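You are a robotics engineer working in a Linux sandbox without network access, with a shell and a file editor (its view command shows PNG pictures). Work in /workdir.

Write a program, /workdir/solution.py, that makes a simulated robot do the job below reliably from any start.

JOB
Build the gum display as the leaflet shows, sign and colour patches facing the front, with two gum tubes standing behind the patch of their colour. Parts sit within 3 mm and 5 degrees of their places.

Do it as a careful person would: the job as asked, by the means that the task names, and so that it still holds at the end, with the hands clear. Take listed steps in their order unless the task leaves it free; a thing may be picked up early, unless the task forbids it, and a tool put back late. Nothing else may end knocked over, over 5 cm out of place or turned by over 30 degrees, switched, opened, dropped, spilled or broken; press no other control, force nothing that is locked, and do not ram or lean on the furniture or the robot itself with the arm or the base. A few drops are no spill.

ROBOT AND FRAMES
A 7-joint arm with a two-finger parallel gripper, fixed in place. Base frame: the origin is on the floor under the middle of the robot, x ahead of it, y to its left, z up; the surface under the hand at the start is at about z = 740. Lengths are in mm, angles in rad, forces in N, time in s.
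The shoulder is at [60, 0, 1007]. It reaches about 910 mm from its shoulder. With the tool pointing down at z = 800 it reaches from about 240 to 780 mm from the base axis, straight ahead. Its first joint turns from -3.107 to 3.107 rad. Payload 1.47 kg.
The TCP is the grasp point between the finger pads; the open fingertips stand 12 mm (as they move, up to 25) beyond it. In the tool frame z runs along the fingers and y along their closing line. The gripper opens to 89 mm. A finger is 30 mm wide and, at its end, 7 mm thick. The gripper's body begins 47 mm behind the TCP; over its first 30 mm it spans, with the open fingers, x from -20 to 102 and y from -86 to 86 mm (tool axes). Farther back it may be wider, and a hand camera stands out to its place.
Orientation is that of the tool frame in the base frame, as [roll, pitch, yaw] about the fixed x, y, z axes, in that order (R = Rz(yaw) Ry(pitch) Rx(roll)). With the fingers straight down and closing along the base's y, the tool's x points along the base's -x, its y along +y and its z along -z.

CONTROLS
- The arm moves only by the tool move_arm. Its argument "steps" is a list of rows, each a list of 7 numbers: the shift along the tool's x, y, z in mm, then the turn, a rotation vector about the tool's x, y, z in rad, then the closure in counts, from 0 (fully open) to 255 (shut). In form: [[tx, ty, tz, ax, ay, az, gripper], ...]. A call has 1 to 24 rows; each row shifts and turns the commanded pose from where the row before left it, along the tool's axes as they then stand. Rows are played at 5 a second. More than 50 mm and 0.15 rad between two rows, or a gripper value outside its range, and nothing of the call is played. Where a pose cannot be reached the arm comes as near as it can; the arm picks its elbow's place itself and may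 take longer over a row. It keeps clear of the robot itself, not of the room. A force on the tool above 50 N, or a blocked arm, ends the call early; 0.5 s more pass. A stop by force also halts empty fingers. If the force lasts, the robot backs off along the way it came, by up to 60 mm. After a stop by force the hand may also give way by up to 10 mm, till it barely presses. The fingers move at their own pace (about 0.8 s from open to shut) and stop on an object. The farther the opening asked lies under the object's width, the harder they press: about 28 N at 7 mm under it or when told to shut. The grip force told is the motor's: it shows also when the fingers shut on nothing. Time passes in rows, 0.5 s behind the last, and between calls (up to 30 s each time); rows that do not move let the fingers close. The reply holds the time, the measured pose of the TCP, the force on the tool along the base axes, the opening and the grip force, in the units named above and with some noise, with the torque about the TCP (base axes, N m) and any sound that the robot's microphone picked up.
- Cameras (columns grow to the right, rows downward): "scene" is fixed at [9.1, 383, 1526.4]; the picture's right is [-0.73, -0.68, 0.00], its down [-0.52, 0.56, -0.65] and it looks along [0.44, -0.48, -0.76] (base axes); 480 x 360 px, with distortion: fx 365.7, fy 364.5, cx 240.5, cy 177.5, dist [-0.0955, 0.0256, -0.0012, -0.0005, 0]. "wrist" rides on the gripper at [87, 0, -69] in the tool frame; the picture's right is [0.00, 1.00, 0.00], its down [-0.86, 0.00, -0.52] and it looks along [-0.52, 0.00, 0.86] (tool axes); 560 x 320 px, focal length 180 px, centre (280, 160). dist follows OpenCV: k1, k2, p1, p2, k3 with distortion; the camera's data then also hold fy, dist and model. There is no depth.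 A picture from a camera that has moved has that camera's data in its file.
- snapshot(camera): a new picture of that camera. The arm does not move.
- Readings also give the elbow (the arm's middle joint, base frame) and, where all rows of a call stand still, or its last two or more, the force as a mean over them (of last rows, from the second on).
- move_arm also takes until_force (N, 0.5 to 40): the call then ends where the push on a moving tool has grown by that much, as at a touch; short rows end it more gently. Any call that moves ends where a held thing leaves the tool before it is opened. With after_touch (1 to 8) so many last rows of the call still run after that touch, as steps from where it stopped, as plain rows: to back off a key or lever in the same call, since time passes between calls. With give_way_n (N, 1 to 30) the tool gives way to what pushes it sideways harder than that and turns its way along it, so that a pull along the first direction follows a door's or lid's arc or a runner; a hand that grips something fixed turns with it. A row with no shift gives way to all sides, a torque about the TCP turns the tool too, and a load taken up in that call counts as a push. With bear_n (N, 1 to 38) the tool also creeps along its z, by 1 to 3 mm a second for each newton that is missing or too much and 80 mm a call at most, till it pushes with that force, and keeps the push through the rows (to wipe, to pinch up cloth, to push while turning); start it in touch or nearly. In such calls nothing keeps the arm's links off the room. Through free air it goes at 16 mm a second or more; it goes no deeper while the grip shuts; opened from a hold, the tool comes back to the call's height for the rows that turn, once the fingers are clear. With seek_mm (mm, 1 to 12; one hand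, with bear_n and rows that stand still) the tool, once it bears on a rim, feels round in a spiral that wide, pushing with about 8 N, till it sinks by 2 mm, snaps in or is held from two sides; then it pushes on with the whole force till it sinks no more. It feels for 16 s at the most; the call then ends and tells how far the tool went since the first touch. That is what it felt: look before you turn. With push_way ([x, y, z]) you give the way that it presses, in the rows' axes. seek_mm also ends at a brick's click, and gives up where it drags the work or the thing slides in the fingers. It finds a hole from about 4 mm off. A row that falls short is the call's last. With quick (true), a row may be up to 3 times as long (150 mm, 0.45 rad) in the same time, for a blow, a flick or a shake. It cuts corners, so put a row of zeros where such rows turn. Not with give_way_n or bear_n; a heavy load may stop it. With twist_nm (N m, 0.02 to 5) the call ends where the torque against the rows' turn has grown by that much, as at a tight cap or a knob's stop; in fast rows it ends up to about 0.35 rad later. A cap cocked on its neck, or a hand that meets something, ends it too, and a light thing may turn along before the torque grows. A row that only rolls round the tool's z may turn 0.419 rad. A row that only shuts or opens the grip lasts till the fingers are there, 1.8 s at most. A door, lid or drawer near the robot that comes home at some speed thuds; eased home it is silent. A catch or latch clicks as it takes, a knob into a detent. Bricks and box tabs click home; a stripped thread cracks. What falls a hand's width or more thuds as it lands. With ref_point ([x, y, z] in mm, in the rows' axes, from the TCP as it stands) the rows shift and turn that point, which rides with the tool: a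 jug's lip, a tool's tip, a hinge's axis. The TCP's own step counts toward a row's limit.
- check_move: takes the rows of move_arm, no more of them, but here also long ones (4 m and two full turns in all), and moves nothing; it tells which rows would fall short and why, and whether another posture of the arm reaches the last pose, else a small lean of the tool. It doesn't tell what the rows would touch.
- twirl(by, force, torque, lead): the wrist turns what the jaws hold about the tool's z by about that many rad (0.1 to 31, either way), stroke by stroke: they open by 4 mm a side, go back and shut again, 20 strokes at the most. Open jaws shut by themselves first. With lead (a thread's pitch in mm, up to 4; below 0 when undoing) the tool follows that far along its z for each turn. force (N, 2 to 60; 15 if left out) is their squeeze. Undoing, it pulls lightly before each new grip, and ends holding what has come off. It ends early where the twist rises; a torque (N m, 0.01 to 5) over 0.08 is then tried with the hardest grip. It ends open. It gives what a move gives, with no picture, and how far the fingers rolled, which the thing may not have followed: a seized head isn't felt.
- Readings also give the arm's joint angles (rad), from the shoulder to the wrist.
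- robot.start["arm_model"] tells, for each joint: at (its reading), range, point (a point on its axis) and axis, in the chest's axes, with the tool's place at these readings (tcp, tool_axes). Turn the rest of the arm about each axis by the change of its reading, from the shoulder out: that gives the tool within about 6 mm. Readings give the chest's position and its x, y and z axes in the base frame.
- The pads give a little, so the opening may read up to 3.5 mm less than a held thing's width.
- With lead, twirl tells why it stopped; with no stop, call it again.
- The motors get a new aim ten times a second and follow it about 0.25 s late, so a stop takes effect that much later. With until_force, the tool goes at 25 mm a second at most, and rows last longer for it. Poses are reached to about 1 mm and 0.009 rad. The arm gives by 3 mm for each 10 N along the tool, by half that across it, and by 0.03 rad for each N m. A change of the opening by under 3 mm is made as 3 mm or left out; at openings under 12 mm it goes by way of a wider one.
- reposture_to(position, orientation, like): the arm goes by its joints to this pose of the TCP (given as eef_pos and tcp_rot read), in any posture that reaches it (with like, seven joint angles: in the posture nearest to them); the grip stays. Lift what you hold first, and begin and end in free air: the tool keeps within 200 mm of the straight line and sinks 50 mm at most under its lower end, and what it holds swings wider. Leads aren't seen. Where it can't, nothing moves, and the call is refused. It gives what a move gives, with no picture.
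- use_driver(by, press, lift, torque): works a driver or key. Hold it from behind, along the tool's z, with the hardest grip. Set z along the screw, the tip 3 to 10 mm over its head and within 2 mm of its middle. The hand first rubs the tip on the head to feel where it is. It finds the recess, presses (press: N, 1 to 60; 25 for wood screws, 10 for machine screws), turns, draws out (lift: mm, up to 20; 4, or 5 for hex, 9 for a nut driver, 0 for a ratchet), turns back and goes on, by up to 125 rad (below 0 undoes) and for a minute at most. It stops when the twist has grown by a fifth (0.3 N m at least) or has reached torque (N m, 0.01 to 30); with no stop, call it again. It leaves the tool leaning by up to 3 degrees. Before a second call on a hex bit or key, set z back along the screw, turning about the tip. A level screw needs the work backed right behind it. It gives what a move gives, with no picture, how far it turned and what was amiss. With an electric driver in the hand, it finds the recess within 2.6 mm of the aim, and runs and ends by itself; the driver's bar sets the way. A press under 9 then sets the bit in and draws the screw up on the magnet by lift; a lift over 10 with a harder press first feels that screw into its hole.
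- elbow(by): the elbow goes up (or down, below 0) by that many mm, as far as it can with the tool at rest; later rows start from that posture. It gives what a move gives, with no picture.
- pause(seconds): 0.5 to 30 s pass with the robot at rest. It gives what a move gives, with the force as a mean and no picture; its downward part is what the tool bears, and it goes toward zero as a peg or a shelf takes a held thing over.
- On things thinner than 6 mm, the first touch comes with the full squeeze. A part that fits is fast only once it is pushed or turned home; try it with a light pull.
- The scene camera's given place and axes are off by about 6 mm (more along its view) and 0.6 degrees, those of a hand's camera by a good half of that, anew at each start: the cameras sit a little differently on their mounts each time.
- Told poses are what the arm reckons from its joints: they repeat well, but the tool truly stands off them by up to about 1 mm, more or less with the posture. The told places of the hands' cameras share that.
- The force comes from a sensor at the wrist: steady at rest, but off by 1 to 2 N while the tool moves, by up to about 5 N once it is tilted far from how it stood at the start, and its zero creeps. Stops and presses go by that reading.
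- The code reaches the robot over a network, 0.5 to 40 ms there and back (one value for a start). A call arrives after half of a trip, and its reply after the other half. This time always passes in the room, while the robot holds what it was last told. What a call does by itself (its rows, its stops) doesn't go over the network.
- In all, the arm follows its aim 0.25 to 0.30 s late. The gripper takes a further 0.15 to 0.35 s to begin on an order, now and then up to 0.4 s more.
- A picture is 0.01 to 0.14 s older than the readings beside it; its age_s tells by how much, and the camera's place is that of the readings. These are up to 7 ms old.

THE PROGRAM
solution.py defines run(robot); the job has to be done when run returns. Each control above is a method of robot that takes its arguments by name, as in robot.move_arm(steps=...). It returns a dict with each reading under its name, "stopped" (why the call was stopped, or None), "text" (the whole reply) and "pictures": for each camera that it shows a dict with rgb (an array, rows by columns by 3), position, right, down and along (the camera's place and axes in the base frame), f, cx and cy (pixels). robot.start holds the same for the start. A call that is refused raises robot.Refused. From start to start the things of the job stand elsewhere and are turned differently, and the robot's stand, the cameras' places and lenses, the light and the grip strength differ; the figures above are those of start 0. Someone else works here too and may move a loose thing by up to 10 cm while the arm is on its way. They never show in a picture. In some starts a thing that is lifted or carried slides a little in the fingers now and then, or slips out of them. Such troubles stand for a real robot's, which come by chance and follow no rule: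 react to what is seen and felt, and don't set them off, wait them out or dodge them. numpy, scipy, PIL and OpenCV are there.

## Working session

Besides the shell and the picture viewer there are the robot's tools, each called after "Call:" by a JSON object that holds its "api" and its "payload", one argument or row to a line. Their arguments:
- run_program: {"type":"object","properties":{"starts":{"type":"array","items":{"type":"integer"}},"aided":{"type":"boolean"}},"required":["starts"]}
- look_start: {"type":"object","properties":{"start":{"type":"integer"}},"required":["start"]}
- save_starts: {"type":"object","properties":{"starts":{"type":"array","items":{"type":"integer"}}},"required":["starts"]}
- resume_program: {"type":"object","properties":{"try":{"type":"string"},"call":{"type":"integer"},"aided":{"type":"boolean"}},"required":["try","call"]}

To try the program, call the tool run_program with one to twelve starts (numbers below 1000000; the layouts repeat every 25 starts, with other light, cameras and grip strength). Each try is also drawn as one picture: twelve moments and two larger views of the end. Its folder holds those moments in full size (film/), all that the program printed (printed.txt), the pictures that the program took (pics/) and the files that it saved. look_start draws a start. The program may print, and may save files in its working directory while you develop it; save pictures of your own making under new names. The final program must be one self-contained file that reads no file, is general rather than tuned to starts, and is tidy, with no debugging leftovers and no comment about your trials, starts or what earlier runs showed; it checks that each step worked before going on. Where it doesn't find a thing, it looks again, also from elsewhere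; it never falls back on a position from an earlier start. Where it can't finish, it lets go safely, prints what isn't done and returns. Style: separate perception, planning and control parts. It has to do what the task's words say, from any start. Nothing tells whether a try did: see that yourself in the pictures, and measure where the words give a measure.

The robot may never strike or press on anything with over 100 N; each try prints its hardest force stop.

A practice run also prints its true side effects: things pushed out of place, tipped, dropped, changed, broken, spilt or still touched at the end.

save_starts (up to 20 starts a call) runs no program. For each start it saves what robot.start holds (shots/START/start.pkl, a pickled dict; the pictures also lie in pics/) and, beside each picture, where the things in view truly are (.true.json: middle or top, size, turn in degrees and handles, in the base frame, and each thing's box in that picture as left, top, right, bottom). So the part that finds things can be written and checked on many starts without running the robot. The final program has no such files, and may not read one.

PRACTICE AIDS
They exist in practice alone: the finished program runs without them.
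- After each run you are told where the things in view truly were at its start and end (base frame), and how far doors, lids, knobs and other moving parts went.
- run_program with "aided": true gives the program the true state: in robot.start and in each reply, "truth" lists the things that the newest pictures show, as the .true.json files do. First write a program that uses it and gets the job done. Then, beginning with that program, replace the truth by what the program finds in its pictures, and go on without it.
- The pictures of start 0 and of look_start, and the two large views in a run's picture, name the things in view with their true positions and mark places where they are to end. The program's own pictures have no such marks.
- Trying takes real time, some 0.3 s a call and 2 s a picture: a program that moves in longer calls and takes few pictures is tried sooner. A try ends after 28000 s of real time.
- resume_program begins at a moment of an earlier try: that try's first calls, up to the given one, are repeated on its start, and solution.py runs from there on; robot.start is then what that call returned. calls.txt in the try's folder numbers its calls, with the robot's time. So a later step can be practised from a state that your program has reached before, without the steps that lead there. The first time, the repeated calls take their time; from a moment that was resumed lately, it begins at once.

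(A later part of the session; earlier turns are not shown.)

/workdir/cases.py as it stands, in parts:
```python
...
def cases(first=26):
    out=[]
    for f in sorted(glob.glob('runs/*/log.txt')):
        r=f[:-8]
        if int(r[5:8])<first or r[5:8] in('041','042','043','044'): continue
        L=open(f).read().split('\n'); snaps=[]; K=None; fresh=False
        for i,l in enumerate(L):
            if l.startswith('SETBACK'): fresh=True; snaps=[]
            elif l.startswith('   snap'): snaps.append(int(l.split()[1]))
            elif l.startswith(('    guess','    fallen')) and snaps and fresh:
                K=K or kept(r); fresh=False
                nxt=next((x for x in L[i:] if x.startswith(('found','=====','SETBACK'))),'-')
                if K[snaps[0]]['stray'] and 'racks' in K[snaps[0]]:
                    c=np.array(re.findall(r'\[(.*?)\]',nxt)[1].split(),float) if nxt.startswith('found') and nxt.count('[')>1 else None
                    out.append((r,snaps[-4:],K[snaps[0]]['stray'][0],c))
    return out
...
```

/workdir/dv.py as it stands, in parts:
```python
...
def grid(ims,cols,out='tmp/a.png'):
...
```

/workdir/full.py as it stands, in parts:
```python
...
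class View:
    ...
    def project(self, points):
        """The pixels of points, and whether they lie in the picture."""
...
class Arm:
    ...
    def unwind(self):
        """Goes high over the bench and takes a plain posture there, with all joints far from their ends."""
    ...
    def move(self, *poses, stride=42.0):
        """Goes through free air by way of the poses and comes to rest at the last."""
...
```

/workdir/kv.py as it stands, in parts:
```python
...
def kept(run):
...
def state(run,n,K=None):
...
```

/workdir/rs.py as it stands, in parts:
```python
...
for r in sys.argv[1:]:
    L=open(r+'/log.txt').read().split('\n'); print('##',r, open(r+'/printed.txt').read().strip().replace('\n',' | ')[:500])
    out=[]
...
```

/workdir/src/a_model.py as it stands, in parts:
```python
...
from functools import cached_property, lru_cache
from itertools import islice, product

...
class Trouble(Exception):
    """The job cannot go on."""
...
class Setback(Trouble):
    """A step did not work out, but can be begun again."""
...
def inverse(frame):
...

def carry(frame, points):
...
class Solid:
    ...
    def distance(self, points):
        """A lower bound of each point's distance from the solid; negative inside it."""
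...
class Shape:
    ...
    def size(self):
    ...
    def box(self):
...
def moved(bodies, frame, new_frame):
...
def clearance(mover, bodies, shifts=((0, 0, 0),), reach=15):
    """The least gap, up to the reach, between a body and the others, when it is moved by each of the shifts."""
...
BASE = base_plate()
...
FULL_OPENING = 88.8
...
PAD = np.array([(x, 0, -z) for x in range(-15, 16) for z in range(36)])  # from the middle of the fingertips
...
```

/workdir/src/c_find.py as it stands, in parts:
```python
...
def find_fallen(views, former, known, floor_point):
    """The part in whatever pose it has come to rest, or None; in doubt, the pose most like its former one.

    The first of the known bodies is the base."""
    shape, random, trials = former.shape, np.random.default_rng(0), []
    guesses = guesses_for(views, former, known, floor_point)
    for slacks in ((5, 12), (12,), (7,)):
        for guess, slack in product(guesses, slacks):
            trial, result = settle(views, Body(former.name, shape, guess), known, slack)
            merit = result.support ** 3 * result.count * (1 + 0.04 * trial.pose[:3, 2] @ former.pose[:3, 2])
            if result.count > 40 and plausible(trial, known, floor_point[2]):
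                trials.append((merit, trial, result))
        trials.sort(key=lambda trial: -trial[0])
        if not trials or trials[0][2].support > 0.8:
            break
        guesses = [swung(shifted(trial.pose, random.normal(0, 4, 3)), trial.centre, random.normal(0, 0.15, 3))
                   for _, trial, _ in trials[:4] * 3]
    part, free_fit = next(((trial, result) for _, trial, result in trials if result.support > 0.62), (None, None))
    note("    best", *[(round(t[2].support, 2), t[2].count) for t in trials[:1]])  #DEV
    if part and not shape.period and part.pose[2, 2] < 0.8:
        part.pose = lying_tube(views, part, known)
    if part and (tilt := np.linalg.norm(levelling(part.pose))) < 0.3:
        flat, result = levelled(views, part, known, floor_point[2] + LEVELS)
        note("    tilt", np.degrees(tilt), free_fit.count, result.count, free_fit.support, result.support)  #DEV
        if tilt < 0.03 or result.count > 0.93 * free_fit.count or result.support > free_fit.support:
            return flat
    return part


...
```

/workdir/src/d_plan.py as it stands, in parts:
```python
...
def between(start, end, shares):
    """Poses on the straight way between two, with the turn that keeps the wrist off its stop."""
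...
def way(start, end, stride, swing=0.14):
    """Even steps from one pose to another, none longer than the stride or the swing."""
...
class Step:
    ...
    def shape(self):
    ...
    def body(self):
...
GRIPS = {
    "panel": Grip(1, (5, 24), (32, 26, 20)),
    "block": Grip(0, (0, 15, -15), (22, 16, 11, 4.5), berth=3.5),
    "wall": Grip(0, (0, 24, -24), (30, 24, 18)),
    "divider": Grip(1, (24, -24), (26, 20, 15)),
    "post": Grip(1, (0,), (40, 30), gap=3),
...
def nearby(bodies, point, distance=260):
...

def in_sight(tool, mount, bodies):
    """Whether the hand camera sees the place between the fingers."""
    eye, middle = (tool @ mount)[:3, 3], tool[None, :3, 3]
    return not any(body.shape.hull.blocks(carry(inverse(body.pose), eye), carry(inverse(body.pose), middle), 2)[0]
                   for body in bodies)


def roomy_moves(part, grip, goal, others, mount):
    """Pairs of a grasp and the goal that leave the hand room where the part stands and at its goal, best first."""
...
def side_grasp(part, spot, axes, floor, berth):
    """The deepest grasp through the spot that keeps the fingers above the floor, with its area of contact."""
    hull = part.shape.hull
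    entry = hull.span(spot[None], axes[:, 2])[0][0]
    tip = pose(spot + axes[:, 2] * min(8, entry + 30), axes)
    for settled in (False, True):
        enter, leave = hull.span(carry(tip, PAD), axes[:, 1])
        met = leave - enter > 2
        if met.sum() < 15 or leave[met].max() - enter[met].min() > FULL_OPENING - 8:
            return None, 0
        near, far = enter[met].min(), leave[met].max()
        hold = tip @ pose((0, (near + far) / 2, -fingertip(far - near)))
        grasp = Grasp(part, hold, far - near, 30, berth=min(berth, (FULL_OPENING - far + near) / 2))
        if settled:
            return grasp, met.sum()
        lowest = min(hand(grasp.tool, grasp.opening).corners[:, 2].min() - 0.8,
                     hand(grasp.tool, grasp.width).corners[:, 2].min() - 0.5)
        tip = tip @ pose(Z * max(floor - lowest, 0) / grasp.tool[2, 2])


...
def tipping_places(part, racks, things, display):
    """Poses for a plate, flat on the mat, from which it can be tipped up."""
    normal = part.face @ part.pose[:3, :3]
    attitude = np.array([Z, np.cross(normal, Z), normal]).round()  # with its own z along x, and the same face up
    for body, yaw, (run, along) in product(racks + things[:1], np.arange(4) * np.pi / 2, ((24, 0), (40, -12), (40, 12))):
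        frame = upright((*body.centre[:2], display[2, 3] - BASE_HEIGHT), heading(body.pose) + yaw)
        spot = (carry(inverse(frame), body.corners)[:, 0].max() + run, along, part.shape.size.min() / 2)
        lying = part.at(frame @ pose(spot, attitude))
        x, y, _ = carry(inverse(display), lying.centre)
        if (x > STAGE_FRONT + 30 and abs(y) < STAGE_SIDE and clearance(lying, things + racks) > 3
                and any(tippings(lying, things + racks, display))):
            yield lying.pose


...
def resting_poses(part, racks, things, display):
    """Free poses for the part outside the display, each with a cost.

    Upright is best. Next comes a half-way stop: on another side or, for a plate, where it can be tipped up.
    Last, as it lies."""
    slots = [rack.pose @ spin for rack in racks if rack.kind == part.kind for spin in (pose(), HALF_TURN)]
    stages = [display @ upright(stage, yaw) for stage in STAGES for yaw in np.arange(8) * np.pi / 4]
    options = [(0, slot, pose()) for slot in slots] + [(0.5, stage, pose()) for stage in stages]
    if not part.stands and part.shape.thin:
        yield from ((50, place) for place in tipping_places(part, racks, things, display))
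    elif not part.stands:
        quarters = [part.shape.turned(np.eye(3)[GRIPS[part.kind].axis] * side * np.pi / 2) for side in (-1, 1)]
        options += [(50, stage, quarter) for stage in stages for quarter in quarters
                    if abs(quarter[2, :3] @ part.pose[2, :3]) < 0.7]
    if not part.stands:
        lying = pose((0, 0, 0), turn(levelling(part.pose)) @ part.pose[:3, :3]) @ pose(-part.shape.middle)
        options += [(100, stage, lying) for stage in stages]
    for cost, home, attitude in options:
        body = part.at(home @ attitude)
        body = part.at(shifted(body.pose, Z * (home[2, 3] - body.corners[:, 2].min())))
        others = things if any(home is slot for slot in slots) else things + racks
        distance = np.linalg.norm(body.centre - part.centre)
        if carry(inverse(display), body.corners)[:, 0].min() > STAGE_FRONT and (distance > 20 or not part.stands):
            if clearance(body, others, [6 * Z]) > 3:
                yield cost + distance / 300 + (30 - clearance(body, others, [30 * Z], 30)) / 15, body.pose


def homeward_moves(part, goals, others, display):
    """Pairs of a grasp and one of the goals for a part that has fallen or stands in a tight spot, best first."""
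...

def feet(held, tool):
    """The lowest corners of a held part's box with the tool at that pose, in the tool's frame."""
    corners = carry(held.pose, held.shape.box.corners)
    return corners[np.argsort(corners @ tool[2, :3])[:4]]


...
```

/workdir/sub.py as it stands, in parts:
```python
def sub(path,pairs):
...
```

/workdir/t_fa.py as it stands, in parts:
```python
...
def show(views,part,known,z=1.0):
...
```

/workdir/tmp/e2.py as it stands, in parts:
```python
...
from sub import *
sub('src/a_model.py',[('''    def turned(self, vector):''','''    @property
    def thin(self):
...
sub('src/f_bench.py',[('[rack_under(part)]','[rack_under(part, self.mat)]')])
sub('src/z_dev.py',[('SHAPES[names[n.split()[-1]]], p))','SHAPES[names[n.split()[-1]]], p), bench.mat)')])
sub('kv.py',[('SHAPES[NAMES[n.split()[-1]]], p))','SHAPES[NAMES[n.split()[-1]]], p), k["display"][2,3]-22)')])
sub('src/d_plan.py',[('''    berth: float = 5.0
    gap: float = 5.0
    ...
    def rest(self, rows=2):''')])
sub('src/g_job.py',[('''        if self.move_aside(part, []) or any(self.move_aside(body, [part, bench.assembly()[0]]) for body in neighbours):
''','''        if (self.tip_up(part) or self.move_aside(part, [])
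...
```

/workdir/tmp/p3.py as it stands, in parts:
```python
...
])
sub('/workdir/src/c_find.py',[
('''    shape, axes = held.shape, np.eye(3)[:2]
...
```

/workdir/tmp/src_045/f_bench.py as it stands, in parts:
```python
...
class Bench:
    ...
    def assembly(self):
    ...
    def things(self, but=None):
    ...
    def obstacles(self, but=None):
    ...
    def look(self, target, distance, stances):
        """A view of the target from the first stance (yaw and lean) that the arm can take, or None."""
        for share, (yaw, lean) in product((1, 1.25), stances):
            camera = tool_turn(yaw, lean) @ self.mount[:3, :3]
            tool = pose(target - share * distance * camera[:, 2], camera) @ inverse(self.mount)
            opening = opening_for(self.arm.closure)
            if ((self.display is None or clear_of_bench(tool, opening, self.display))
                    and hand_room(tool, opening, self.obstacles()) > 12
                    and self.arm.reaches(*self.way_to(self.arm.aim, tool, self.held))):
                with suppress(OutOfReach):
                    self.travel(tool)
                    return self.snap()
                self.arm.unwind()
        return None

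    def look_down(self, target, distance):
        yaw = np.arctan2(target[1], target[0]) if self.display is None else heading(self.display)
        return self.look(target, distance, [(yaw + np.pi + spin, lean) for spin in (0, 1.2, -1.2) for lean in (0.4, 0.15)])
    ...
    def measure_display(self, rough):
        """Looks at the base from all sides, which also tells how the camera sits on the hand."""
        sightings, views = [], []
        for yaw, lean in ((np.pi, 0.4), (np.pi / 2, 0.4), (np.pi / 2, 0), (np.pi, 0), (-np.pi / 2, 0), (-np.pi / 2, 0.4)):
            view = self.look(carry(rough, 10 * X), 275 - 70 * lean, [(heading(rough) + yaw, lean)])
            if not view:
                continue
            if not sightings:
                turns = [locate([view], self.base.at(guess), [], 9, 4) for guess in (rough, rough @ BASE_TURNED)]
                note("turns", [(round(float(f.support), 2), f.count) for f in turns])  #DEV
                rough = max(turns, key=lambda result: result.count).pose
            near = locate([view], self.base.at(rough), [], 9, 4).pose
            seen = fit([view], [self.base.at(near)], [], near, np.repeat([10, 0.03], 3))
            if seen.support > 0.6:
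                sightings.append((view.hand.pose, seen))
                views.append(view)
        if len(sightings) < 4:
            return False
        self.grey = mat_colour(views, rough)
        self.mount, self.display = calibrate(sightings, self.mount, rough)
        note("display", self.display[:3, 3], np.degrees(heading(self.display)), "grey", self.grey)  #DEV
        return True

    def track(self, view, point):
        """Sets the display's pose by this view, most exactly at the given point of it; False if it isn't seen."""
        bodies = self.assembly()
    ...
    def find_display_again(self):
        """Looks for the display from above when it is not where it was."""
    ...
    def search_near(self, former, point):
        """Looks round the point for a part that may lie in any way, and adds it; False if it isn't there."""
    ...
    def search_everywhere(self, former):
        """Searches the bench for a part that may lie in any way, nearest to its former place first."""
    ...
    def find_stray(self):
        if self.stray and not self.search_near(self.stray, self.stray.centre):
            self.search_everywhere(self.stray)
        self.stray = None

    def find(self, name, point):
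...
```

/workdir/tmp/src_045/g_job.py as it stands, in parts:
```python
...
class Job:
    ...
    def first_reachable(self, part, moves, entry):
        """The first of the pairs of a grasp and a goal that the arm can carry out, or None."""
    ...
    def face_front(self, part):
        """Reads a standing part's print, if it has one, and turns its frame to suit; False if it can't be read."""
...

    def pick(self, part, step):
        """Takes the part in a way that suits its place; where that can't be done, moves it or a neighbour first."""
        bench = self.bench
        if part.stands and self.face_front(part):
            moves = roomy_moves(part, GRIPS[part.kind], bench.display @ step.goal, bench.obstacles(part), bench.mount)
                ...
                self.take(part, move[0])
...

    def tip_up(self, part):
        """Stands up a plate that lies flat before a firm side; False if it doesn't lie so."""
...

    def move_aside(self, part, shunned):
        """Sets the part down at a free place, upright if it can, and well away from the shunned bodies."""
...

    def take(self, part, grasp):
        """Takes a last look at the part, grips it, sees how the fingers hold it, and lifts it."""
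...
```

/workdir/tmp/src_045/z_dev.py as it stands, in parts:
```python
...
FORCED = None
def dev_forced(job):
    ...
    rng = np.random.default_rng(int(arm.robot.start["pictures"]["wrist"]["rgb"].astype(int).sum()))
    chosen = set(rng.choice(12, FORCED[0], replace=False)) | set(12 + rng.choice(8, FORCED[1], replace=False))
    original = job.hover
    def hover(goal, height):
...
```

```bash
cd /workdir && export OMP_NUM_THREADS=1 OPENBLAS_NUM_THREADS=1 && python - <<'E'
from sub import *
sub('src/c_find.py',[('''        if tilt < 0.03 or result.count > 0.93 * free_fit.count or result.support > free_fit.support:
            return flat
''','''        enough = free_fit.support if clearance(part, known) < 4 else 0.62  # it can't be tilted with nothing to lean on
        if tilt < 0.03 or result.count > 0.93 * free_fit.count or result.support > enough:
            return flat
''')])
sub('src/d_plan.py',[('''        if met.sum() < 15 or leave[met].max() - enter[met].min() > FULL_OPENING - 8:
            return None, 0
''','''        if met.sum() < 15 or np.ptp(PAD[met, 2]) < min(part.shape.size.min() - 2, 2):
            return None, 0
'''),('''        near, far = enter[met].min(), leave[met].max()
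''','''        near, far = enter[met].min(), leave[met].max()
        if far - near > FULL_OPENING - 8:
            return None, 0
'''),('''    """Poses for a plate, flat on the mat, from which it can be tipped up."""
''','''    """Poses for a plate, flat on the mat, from which it can be tipped up, each with a cost: the base may give way."""
'''),('''            yield lying.pose
''','''            yield 50 + 5 * (body.shape is BASE), lying.pose
'''),('''        yield from ((50, place) for place in tipping_places(part, racks, things, display))
''','''        yield from tipping_places(part, racks, things, display)
'''),('''def feet(held, tool):''','''def blockers(part, goals, movable, others, display):
    """The part's movable neighbours in the order in which to clear them away: first those that stand in its way."""
    neighbours = sorted(nearby(movable, part.centre, 160), key=lambda body: clearance(part, [body], reach=160))
    for count in (1, 2, 3):
        for group in combinations(neighbours[:4], count):
            if any(homeward_moves(part, goals, [body for body in others if body not in group], display)):
                yield from group
    yield from neighbours


def feet(held, tool):''')])
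sub('src/a_model.py',[('from itertools import islice, product','from itertools import combinations, islice, product')])
between('src/g_job.py','    def pick(self, part, step):','    def tip_up(','''    def take_for(self, step, part):
        """Takes a standing part in a way that suits its place; False if that can't be done."""
        bench = self.bench
        if not (part.stands and self.face_front(part)):
            return False
        moves = roomy_moves(part, GRIPS[part.kind], bench.display @ step.goal, bench.obstacles(part), bench.mount)
        if move := self.first_reachable(part, moves, step.entry):
            self.take(part, move[0])
        return bool(move)

    def pick(self, part, step):
        """Takes the part or, if it is hemmed in, its twin; where neither can be done, moves it or a neighbour."""
        bench = self.bench
        if self.take_for(step, part):
            return
        self.arm.unwind()
        if self.tip_up(part) or self.move_aside(part):
            raise Setback("it had to be moved before it could be taken the right way")
        twins = [body for body in bench.loose if body.name == part.name and body is not part]
        if not over_base(part, bench.display) and any(self.take_for(step, twin) for twin in twins):
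            return
        if self.make_room(part):
            raise Setback("room had to be made round it")
        raise Trouble(f"the hand has no room to take the {part.name}")

    def make_room(self, part):
        """Moves one of the part's neighbours out of the way; False if none can be moved."""
        bench = self.bench
        goals = list(resting_poses(part, bench.racks, bench.things(part), bench.display))
        movable = [body for body in bench.loose
                   if body is not part and not any(nearby([body], place, 15) for place in self.set_aside)]
        neighbours = dict.fromkeys(blockers(part, goals, movable, bench.obstacles(part), bench.display))
        return any(self.move_aside(body, [part, bench.assembly()[0]]) for body in neighbours)

''')
sub('src/g_job.py',[('    def move_aside(self, part, shunned):','    def move_aside(self, part, shunned=()):'),
('''        arm.unwind()
        bench.find_stray()
''','''        arm.unwind()
        if bench.stray:
            bench.find_display_again()
            bench.find_stray()
''')])
sub('src/d_plan.py',[('''def in_sight(tool, mount, bodies):''','''def over_base(part, display):
    """Whether some of the part lies on the base or over it."""
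    points = carry(inverse(display) @ part.pose, part.shape.skin)
    return bool((BASE.box.distance(points * (1, 1, 0) - 10 * Z) < 0).any())


def in_sight(tool, mount, bodies):''')])
s=open('src/z_dev.py').read()
s=s.replace('''    chosen = set(rng.choice(12, FORCED[0], replace=False)) | set(12 + rng.choice(8, FORCED[1], replace=False))
''','''    chosen = list(FORCED) if isinstance(FORCED, list) else list(rng.choice(12, FORCED[0], replace=False)) + list(12 + rng.choice(8, FORCED[1], replace=False))
    take_step = job.take_step
    def limited(step):
        if isinstance(FORCED, list) and len(bench.built) > max(FORCED): raise Trouble("TEST OVER")
        take_step(step)
    job.take_step = limited
''')
open('src/z_dev.py','w').write(s)
E
grep -n "def find_display_again" -A12 src/f_bench.py
```

```text
158:    def find_display_again(self):
159-        """Looks for the display from above when it is not where it was."""
160-        former, best = self.display, self.spot_base(self.display[:3, 3])
161-        view = self.snap()
162-        for guess in [former] + ([best.pose, best.pose @ BASE_TURNED] if best else []):
163-            self.display = upright((*guess[:2, 3], former[2, 3]), heading(guess))
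164-            if abs(wrapped(heading(guess) - heading(former))) < 1.5 and self.track(view, np.zeros(3)):
165-                return
166-        self.display = former
167-        raise Setback("the display was not found again")
168-
169-    # Finding the parts
170-
```

```bash
cd /workdir && export OMP_NUM_THREADS=1 OPENBLAS_NUM_THREADS=1 && python - <<'E'
from sub import *
sub('src/d_plan.py',[('''    for count in (1, 2, 3):
        for group in combinations(neighbours[:4], count):
            if any(homeward_moves(part, goals, [body for body in others if body not in group], display)):
                yield from group
    yield from neighbours
''','''    for group in (group for count in (1, 2, 3) for group in combinations(neighbours[:4], count)):
        if any(homeward_moves(part, goals, [body for body in others if body not in group], display)):
            return sorted(neighbours, key=lambda body: body not in group)
    return neighbours
''')])
sub('src/g_job.py',[('''        neighbours = dict.fromkeys(blockers(part, goals, movable, bench.obstacles(part), bench.display))
''','''        neighbours = blockers(part, goals, movable, bench.obstacles(part), bench.display)
'''),('''        if bench.stray:
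            bench.find_display_again()
            bench.find_stray()
''','''        bench.find_stray()
''')])
sub('src/f_bench.py',[('''        if self.stray and not self.search_near(self.stray, self.stray.centre):
            self.search_everywhere(self.stray)
        self.stray = None
''','''        """Looks for a part that has got away, and first at the display, which may have been pushed with it."""
        if self.stray:
            self.find_display_again()
            if not self.search_near(self.stray, self.stray.centre):
                self.search_everywhere(self.stray)
        self.stray = None
'''),('''        """Looks for the display from above when it is not where it was."""
''','''        """Looks for the display from above; False if it doesn't show."""
'''),('''                return
        self.display = former
        raise Setback("the display was not found again")
''','''                return True
        self.display = former
        return False
''')])
sub('src/g_job.py',[('''                bench.find_display_again()
                continue
''','''                if not bench.find_display_again():
                    raise Setback("the display was not found again")
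                continue
''')])
E
echo "TESTS = []
FORCED = [6,6,7,7,8,8]" > tests.py; ./build.sh; python -c "import full"; python t_fa.py runs/045_start305:389,392,395,398 | tail -2
```

```text
    tilt 6.22 191 151 0.97 0.73
(array([419.99, 230.12, 750.03]), array([-0.7 , -0.71,  0.  ])) 10.09848928451538
```

Call:
{"api": "run_program", "payload": {
  "starts": [308,309,310,311,312,313],
  "aided": true
}}

```text
start 308: the program ran to its end; ended at 1169 s after 703 calls; force stops 0; side effects: none; picture: runs/046_start308/film.png
truly, at the start (base frame, mm): side panel middle [613.0, 281.0, 802.0], turned -45.0 degrees; side panel middle [694.0, 200.0, 802.0], turned -45.0 degrees; step block middle [303.0, 563.0, 763.0], turned -45.0 degrees; low wall middle [193.0, 415.0, 776.0], turned -45.0 degrees; medium wall middle [247.0, 469.0, 785.0], turned -45.0 degrees; tall wall middle [220.0, 442.0, 790.0], turned -45.0 degrees; lane divider middle [586.0, 308.0, 777.0], turned -45.0 degrees; lane divider middle [640.0, 254.0, 777.0], turned -45.0 degrees; lane divider middle [667.0, 227.0, 777.0], turned -45.0 degrees; sign post middle [329.0, 647.0, 820.0], turned -45.0 degrees; sign post middle [385.0, 591.0, 820.0], turned -45.0 degrees; header sign middle [274.0, 496.0, 789.0], turned -45.0 degrees; teal gum tube middle [499.0, 219.0, 787.0], turned -10.0 degrees; teal gum tube middle [499.0, 123.0, 787.0], turned -61.0 degrees; orange gum tube middle [595.0, 123.0, 787.0], turned 24.0 degrees; orange gum tube middle [385.0, 216.0, 787.0], turned 87.0 degrees
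truly, at the end (base frame, mm): side panel middle [555.0, 357.0, 806.0], turned -45.0 degrees; side panel middle [420.0, 491.0, 806.0], turned -45.0 degrees; step block middle [504.0, 441.0, 785.0], turned -45.0 degrees; low wall middle [453.0, 390.0, 794.0], turned -45.0 degrees; medium wall middle [487.0, 424.0, 803.0], turned -45.0 degrees; tall wall middle [521.0, 458.0, 808.0], turned -45.0 degrees; lane divider middle [454.0, 457.0, 825.0], turned -45.0 degrees; lane divider middle [487.0, 424.0, 825.0], turned -46.0 degrees; lane divider middle [521.0, 390.0, 825.0], turned -45.0 degrees; sign post middle [329.0, 647.0, 820.0], turned -45.0 degrees; sign post middle [385.0, 591.0, 820.0], turned -45.0 degrees; header sign middle [273.0, 496.0, 789.0], turned -45.0 degrees; teal gum tube middle [499.0, 219.0, 787.0], turned -10.0 degrees; teal gum tube middle [499.0, 123.0, 787.0], turned -61.0 degrees; orange gum tube middle [595.0, 123.0, 787.0], turned 24.0 degrees; orange gum tube middle [385.0, 216.0, 787.0], turned 87.0 degrees
side panel: it slipped out of the fingers
lane divider: TEST DROP
lane divider: TEST DROP
lane divider: the fingers did not close on it
lane divider: it had to be moved before it could be taken the right way
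lane divider: it had to be moved before it could be taken the right way
lane divider: TEST DROP
lane divider: TEST DROP
lane divider: TEST DROP
lane divider: TEST DROP
Stopped: TEST OVER.
Not in place: sign post, sign post, header sign, teal gum tube, orange gum tube, purple gum tube, white gum tube, teal gum tube, orange gum tube, purple gum tube, white gum tube.

start 309: the program ran to its end; ended at 1023 s after 618 calls; force stops 0; side effects: none; picture: runs/046_start309/film.png
truly, at the start (base frame, mm): side panel middle [719.0, 104.0, 802.0], turned -45.0 degrees; side panel middle [800.0, 23.0, 802.0], turned -45.0 degrees; step block middle [409.0, 386.0, 763.0], turned -45.0 degrees; low wall middle [299.0, 238.0, 776.0], turned -45.0 degrees; medium wall middle [353.0, 292.0, 785.0], turned -45.0 degrees; tall wall middle [326.0, 265.0, 790.0], turned -45.0 degrees; lane divider middle [692.0, 131.0, 777.0], turned -45.0 degrees; lane divider middle [746.0, 77.0, 777.0], turned -45.0 degrees; lane divider middle [773.0, 50.0, 777.0], turned -45.0 degrees; sign post middle [435.0, 470.0, 820.0], turned -45.0 degrees; sign post middle [491.0, 414.0, 820.0], turned -45.0 degrees; header sign middle [380.0, 319.0, 789.0], turned -45.0 degrees; teal gum tube middle [605.0, 43.0, 787.0], turned -10.0 degrees; teal gum tube middle [605.0, -54.0, 787.0], turned -61.0 degrees; orange gum tube middle [701.0, -54.0, 787.0], turned 24.0 degrees; orange gum tube middle [491.0, 50.0, 787.0], turned -37.0 degrees
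truly, at the end (base frame, mm): side panel middle [661.0, 180.0, 806.0], turned -45.0 degrees; side panel middle [526.0, 315.0, 806.0], turned -45.0 degrees; step block middle [610.0, 265.0, 785.0], turned -45.0 degrees; low wall middle [559.0, 213.0, 794.0], turned -45.0 degrees; medium wall middle [593.0, 247.0, 803.0], turned -45.0 degrees; tall wall middle [627.0, 281.0, 808.0], turned -45.0 degrees; lane divider middle [560.0, 281.0, 825.0], turned -45.0 degrees; lane divider middle [673.0, 162.0, 773.0], turned -44.0 degrees; lane divider middle [593.0, 247.0, 825.0], turned -45.0 degrees; sign post middle [435.0, 470.0, 820.0], turned -45.0 degrees; sign post middle [491.0, 414.0, 820.0], turned -45.0 degrees; header sign middle [380.0, 319.0, 789.0], turned -45.0 degrees; teal gum tube middle [489.0, 126.0, 787.0], turned 32.0 degrees; teal gum tube middle [605.0, -54.0, 787.0], turned -61.0 degrees; orange gum tube middle [701.0, -54.0, 787.0], turned 24.0 degrees; orange gum tube middle [491.0, 50.0, 787.0], turned -37.0 degrees
lane divider: TEST DROP
lane divider: TEST DROP
lane divider: it had to be moved before it could be taken the right way
lane divider: TEST DROP
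lane divider: TEST DROP
lane divider: TEST DROP
lane divider: TEST DROP
lane divider: room had to be made round it
Stopped: the hand has no room to take the lane divider.
Not in place: lane divider, sign post, sign post, header sign, teal gum tube, orange gum tube, purple gum tube, white gum tube, teal gum tube, orange gum tube, purple gum tube, white gum tube.

start 310: the program ran to its end; ended at 1459 s after 783 calls; force stops 0; side effects: none; picture: runs/046_start310/film.png
truly, at the start (base frame, mm): side panel middle [684.0, 210.0, 802.0], turned -45.0 degrees; side panel middle [764.0, 130.0, 802.0], turned -45.0 degrees; step block middle [373.0, 492.0, 763.0], turned -45.0 degrees; low wall middle [264.0, 344.0, 776.0], turned -45.0 degrees; medium wall middle [317.0, 398.0, 785.0], turned -45.0 degrees; tall wall middle [291.0, 371.0, 790.0], turned -45.0 degrees; lane divider middle [657.0, 237.0, 777.0], turned -45.0 degrees; lane divider middle [711.0, 183.0, 777.0], turned -45.0 degrees; lane divider middle [737.0, 156.0, 777.0], turned -45.0 degrees; sign post middle [399.0, 576.0, 820.0], turned -45.0 degrees; sign post middle [456.0, 520.0, 820.0], turned -45.0 degrees; header sign middle [344.0, 425.0, 789.0], turned -45.0 degrees; teal gum tube middle [570.0, 149.0, 787.0], turned -10.0 degrees; teal gum tube middle [570.0, 52.0, 787.0], turned -61.0 degrees; orange gum tube middle [666.0, 52.0, 787.0], turned 24.0 degrees; orange gum tube middle [474.0, 149.0, 787.0], turned -95.0 degrees
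truly, at the end (base frame, mm): side panel middle [626.0, 286.0, 806.0], turned -45.0 degrees; side panel middle [491.0, 421.0, 806.0], turned -45.0 degrees; step block middle [575.0, 371.0, 785.0], turned -45.0 degrees; low wall middle [525.0, 319.0, 794.0], turned -45.0 degrees; medium wall middle [558.0, 353.0, 803.0], turned -45.0 degrees; tall wall middle [592.0, 387.0, 808.0], turned -45.0 degrees; lane divider middle [525.0, 387.0, 825.0], turned -45.0 degrees; lane divider middle [558.0, 353.0, 825.0], turned -45.0 degrees; sign post middle [399.0, 576.0, 820.0], turned -45.0 degrees; sign post middle [456.0, 520.0, 820.0], turned -45.0 degrees; header sign middle [343.0, 426.0, 789.0], turned -45.0 degrees; teal gum tube middle [422.0, 214.0, 766.0], turned -49.0 degrees; teal gum tube middle [570.0, 52.0, 787.0], turned -61.0 degrees; orange gum tube middle [666.0, 52.0, 787.0], turned 24.0 degrees; orange gum tube middle [474.0, 149.0, 787.0], turned -95.0 degrees; purple gum tube middle [618.0, 4.0, 787.0], turned -44.0 degrees
lane divider: TEST DROP
lane divider: TEST DROP
lane divider: it had to be moved before it could be taken the right way
lane divider: it had to be moved before it could be taken the right way
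lane divider: it had to be moved before it could be taken the right way
lane divider: TEST DROP
lane divider: TEST DROP
lane divider: TEST DROP
lane divider: TEST DROP
lane divider: room had to be made round it
lane divider: room had to be made round it
lane divider: room had to be made round it
Stopped: the hand has no room to take the lane divider.
Not in place: lane divider, sign post, sign post, header sign, teal gum tube, orange gum tube, purple gum tube, white gum tube, teal gum tube, orange gum tube, purple gum tube, white gum tube.

start 311: the program ran to its end; ended at 696 s after 417 calls; force stops 0; side effects: none; picture: runs/046_start311/film.png
truly, at the start (base frame, mm): side panel middle [482.0, -285.0, 802.0], turned -90.0 degrees; side panel middle [482.0, -399.0, 802.0], turned -90.0 degrees; step block middle [462.0, 134.0, 763.0], turned -90.0 degrees; low wall middle [280.0, 107.0, 776.0], turned -90.0 degrees; medium wall middle [356.0, 107.0, 785.0], turned -90.0 degrees; tall wall middle [318.0, 107.0, 790.0], turned -90.0 degrees; lane divider middle [482.0, -247.0, 777.0], turned -90.0 degrees; lane divider middle [482.0, -323.0, 777.0], turned -90.0 degrees; lane divider middle [482.0, -361.0, 777.0], turned -90.0 degrees; sign post middle [540.0, 175.0, 820.0], turned -90.0 degrees; sign post middle [540.0, 95.0, 820.0], turned -90.0 degrees; header sign middle [394.0, 107.0, 789.0], turned -90.0 degrees; teal gum tube middle [358.0, -248.0, 787.0], turned -55.0 degrees; teal gum tube middle [290.0, -316.0, 787.0], turned -106.0 degrees; orange gum tube middle [358.0, -384.0, 787.0], turned -21.0 degrees; orange gum tube middle [290.0, -180.0, 787.0], turned -140.0 degrees
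truly, at the end (base frame, mm): side panel middle [495.0, -190.0, 806.0], turned -90.0 degrees; side panel middle [495.0, 0.0, 806.0], turned -90.0 degrees; step block middle [519.0, -96.0, 785.0], turned -90.0 degrees; low wall middle [447.0, -95.0, 794.0], turned -90.0 degrees; medium wall middle [495.0, -95.0, 803.0], turned -90.0 degrees; tall wall middle [543.0, -96.0, 808.0], turned -90.0 degrees; lane divider middle [477.0, -212.0, 773.0], turned -90.0 degrees; lane divider middle [495.0, -48.0, 825.0], turned -90.0 degrees; lane divider middle [398.0, -136.0, 751.0], turned 15.0 degrees; sign post middle [540.0, 175.0, 820.0], turned -90.0 degrees; sign post middle [540.0, 95.0, 820.0], turned -90.0 degrees; header sign middle [394.0, 107.0, 789.0], turned -90.0 degrees; teal gum tube middle [358.0, -248.0, 787.0], turned -55.0 degrees; teal gum tube middle [290.0, -316.0, 787.0], turned -106.0 degrees; orange gum tube middle [358.0, -384.0, 787.0], turned -21.0 degrees; orange gum tube middle [290.0, -180.0, 787.0], turned -140.0 degrees
step block: it slipped out of the fingers
lane divider: TEST DROP
lane divider: TEST DROP
lane divider: TEST DROP
Stopped: the hand has no room to take the lane divider.
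Not in place: lane divider, lane divider, sign post, sign post, header sign, teal gum tube, orange gum tube, purple gum tube, white gum tube, teal gum tube, orange gum tube, purple gum tube, white gum tube.

start 312: the program ran to its end; ended at 469 s after 287 calls; force stops 0; side effects: none; picture: runs/046_start312/film.png
truly, at the start (base frame, mm): side panel middle [482.0, -285.0, 802.0], turned -90.0 degrees; side panel middle [482.0, -399.0, 802.0], turned -90.0 degrees; step block middle [462.0, 134.0, 763.0], turned -90.0 degrees; low wall middle [280.0, 107.0, 776.0], turned -90.0 degrees; medium wall middle [356.0, 107.0, 785.0], turned -90.0 degrees; tall wall middle [318.0, 107.0, 790.0], turned -90.0 degrees; lane divider middle [482.0, -247.0, 777.0], turned -90.0 degrees; lane divider middle [482.0, -323.0, 777.0], turned -90.0 degrees; lane divider middle [482.0, -361.0, 777.0], turned -90.0 degrees; sign post middle [540.0, 175.0, 820.0], turned -90.0 degrees; sign post middle [540.0, 95.0, 820.0], turned -90.0 degrees; header sign middle [394.0, 107.0, 789.0], turned -90.0 degrees; teal gum tube middle [358.0, -248.0, 787.0], turned -55.0 degrees; teal gum tube middle [290.0, -316.0, 787.0], turned -106.0 degrees; orange gum tube middle [358.0, -384.0, 787.0], turned -21.0 degrees; orange gum tube middle [290.0, -180.0, 787.0], turned -140.0 degrees
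truly, at the end (base frame, mm): side panel middle [495.0, -189.0, 806.0], turned -90.0 degrees; side panel middle [495.0, 1.0, 806.0], turned -90.0 degrees; step block middle [519.0, -94.0, 785.0], turned -90.0 degrees; low wall middle [447.0, -95.0, 794.0], turned -90.0 degrees; medium wall middle [495.0, -94.0, 803.0], turned -90.0 degrees; tall wall middle [543.0, -94.0, 808.0], turned -90.0 degrees; lane divider middle [409.0, -119.0, 766.0], turned -176.0 degrees; lane divider middle [482.0, -323.0, 777.0], turned -90.0 degrees; lane divider middle [482.0, -361.0, 777.0], turned -90.0 degrees; sign post middle [540.0, 175.0, 820.0], turned -90.0 degrees; sign post middle [540.0, 95.0, 820.0], turned -90.0 degrees; header sign middle [394.0, 107.0, 789.0], turned -90.0 degrees; teal gum tube middle [358.0, -248.0, 787.0], turned -55.0 degrees; teal gum tube middle [290.0, -316.0, 787.0], turned -106.0 degrees; orange gum tube middle [358.0, -384.0, 787.0], turned -21.0 degrees; orange gum tube middle [290.0, -180.0, 787.0], turned -140.0 degrees
lane divider: TEST DROP
Stopped: the hand has no room to take the lane divider.
Not in place: lane divider, lane divider, lane divider, sign post, sign post, header sign, teal gum tube, orange gum tube, purple gum tube, white gum tube, teal gum tube, orange gum tube, purple gum tube, white gum tube.

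start 313: the program ran to its end; ended at 761 s after 437 calls; force stops 0; side effects: none; picture: runs/046_start313/film.png
truly, at the start (base frame, mm): side panel middle [648.0, 104.0, 802.0], turned -45.0 degrees; side panel middle [729.0, 23.0, 802.0], turned -45.0 degrees; step block middle [338.0, 386.0, 763.0], turned -45.0 degrees; low wall middle [228.0, 238.0, 776.0], turned -45.0 degrees; medium wall middle [282.0, 292.0, 785.0], turned -45.0 degrees; tall wall middle [255.0, 265.0, 790.0], turned -45.0 degrees; lane divider middle [622.0, 131.0, 777.0], turned -45.0 degrees; lane divider middle [675.0, 77.0, 777.0], turned -45.0 degrees; lane divider middle [702.0, 50.0, 777.0], turned -45.0 degrees; sign post middle [364.0, 470.0, 820.0], turned -45.0 degrees; sign post middle [421.0, 414.0, 820.0], turned -45.0 degrees; header sign middle [309.0, 319.0, 789.0], turned -45.0 degrees; teal gum tube middle [526.0, 45.0, 787.0], turned 136.0 degrees; teal gum tube middle [535.0, -54.0, 787.0], turned -61.0 degrees; orange gum tube middle [631.0, -54.0, 787.0], turned 24.0 degrees; orange gum tube middle [438.0, 43.0, 787.0], turned -95.0 degrees
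truly, at the end (base frame, mm): side panel middle [591.0, 180.0, 806.0], turned -45.0 degrees; side panel middle [456.0, 315.0, 806.0], turned -45.0 degrees; step block middle [539.0, 265.0, 785.0], turned -45.0 degrees; low wall middle [490.0, 214.0, 794.0], turned -45.0 degrees; medium wall middle [523.0, 247.0, 803.0], turned -45.0 degrees; tall wall middle [557.0, 282.0, 808.0], turned -45.0 degrees; lane divider middle [601.0, 156.0, 771.0], turned -48.0 degrees; lane divider middle [383.0, 111.0, 773.0], turned 45.0 degrees; lane divider middle [702.0, 50.0, 777.0], turned -45.0 degrees; sign post middle [364.0, 470.0, 820.0], turned -45.0 degrees; sign post middle [421.0, 414.0, 820.0], turned -45.0 degrees; header sign middle [309.0, 319.0, 789.0], turned -45.0 degrees; teal gum tube middle [508.0, 35.0, 787.0], turned -5.0 degrees; teal gum tube middle [535.0, -54.0, 787.0], turned -61.0 degrees; orange gum tube middle [631.0, -54.0, 787.0], turned 24.0 degrees; orange gum tube middle [438.0, 43.0, 787.0], turned -95.0 degrees
lane divider: TEST DROP
lane divider: TEST DROP
lane divider: room had to be made round it
lane divider: room had to be made round it
lane divider: room had to be made round it
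Stopped: the hand has no room to take the lane divider.
Not in place: lane divider, lane divider, lane divider, sign post, sign post, header sign, teal gum tube, orange gum tube, purple gum tube, white gum tube, teal gum tube, orange gum tube, purple gum tube, white gum tube.
```

```bash
cd /workdir && export OMP_NUM_THREADS=1 OPENBLAS_NUM_THREADS=1 && python rs.py runs/046_start3{08,09,10,11,12,13} | sed 's/SETBACK//g; s/TEST DROP DROPPED at[^F]*/DROP /g; s/it had to be moved before it could be taken the righ./MOVED/g' | grep -v '^##' | sed 's/.*low wall//' ; cat > t_end.py <<'E'
# last view of each dead end: the four search pictures at the last 'found' of a kind
from kv import *
import sys,re
ims=[]
for a in sys.argv[2:]:
    r,*w=a.split(':'); L=open(r+'/log.txt').read().split('\n'); K=kept(r); snaps=[]; best=None
    for l in L:
        if l.startswith('   snap'): snaps.append(int(l.split()[1]))
        if l.startswith('found') and sys.argv[1] in l and (not w or snaps[-1]<=int(w[0])): best=(snaps[-4:],l)
    print(r,best)
    c=np.array(re.findall(r'\[(.*?)\]',best[1])[1].split(),float)
    for n in best[0]:
        v,b,l,k=state(r,n,K); p=v.project(c[None])[0][0]
        im=cv2.getRectSubPix(np.uint8(255*(v.rgb[:,:,::-1]/255)**.7),(200,150),tuple(map(float,p)))
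        im=cv2.resize(im,None,fx=2.2,fy=2.2,interpolation=cv2.INTER_CUBIC)[::-1,::-1].copy(); cv2.putText(im,r[-3:]+':%d'%n,(5,20),0,.6,(0,255,255),2); ims.append(im)
grid(ims,4)
E
python t_end.py divider runs/046_start3{09,10,11,12,13}
```

```text
@263  |divider@294  DROP F(1,25,60|-13,-4,-0)  DROP F(-92,28,16|78,-14,46)  the fingers did not close on it F(-92,28,16|78,-14,46)  MOVEDF(-190,39,-20|90,0,0)  MOVEDF(-183,83,-22|-0,-0,-0) SLID6.0 SLID5.8 g13.2 SLID6.8 SEEK-4.6(0.5,1.1) PRESS True 0.31  |divider@524  DROP F(-11,-172,-6|-0,-0,0)  DROP F(-11,-173,-6|0,-0,-0)  |divider@613  DROP F(-9,-256,-6|-0,-0,-0)  DROP F(-4,-209,-6|-0,-0,1)
@214  |divider@243  DROP F(-17,-148,-7|-3,-0,-3)  DROP F(-0,36,49|-34,-2,-7)  MOVEDF(-11,-152,-18|0,-0,0) g21.5 SEEK0.1(-2.5,1.5)  |divider@387  DROP F(-5,-117,-22|0,0,0)  DROP F(-15,-267,-18|-0,0,-0)  |divider@499  DROP F(-136,-86,-22|0,-0,-45)  DROP F(-160,-14,-22|-0,-0,32)  room had to be made round it F(-159,-71,-22|0,-0,-45)
@197  |divider@223  DROP F(-79,39,22|-87,-40,-26)  DROP F(-73,31,25|-83,-36,-38)  MOVEDF(-113,12,-19|-69,-69,69)  MOVEDF(-75,17,-22|-0,-0,90)  MOVEDF(-160,-1,-22|0,-0,0)  |divider@454  DROP F(-5,-174,-6|-0,-0,1)  DROP F(-4,-118,-18|0,-0,-0)  |divider@549  DROP F(-143,-69,-22|0,0,-51)  DROP F(-137,-112,-5|72,67,-72)  room had to be made round it F(-233,2,-5|4,90,-4)  room had to be made round it F(-160,-141,-22|0,0,-62)  room had to be made round it F(-160,-210,-22|0,0,37)
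@243 D(0.4,-0.3,2)0.65  |divider@274  DROP F(-18,-117,-22|0,0,0)  DROP F(-19,-267,-3|-90,8,-8) SLID18.8 SLID15.8 SLID17.0 g25.2 SLID17.8 SEEK-1.0(-1.6,0.3) PRESS True 0.88  |divider@377  DROP F(-73,-41,-19|-69,-69,69)
@205 D(0.0,0.5,-1)0.65  |divider@238  DROP F(-104,-26,-19|-40,38,-80)
@203  |divider@229  DROP F(-18,-120,-22|-0,-0,-2)  DROP F(-10,-131,-20|-32,-0,-3)  room had to be made round it F(-161,-0,-22|-0,-0,-24)  room had to be made round it F(-161,-140,-22|-0,0,-45)  room had to be made round it F(-196,2,-22|-0,-0,90)
runs/046_start309 ([453, 457, 461, 465], 'found lane divider [ -15.27 -266.79  -18.     -0.      0.     -0.39] [771.58  49.54 777.18]')
runs/046_start310 ([509, 512, 515, 518], 'found lane divider [  -3.77 -117.93  -18.      0.     -0.     -0.  ] [639.37 267.9  775.83]')
runs/046_start311 ([404, 407, 410, 413], 'found lane divider [-72.63 -40.81 -19.48 -69.17 -69.47  69.47] [ 399.26 -137.15  751.05]')
runs/046_start312 ([273, 277, 280, 283], 'found lane divider [-103.7   -26.29  -19.46  -40.39   37.96  -80.  ] [ 409.13 -118.9   766.5 ]')
runs/046_start313 ([424, 427, 430, 433], 'found lane divider [-195.55    2.1   -21.97   -0.     -0.     89.8 ] [382.87 111.08 773.28]')
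```

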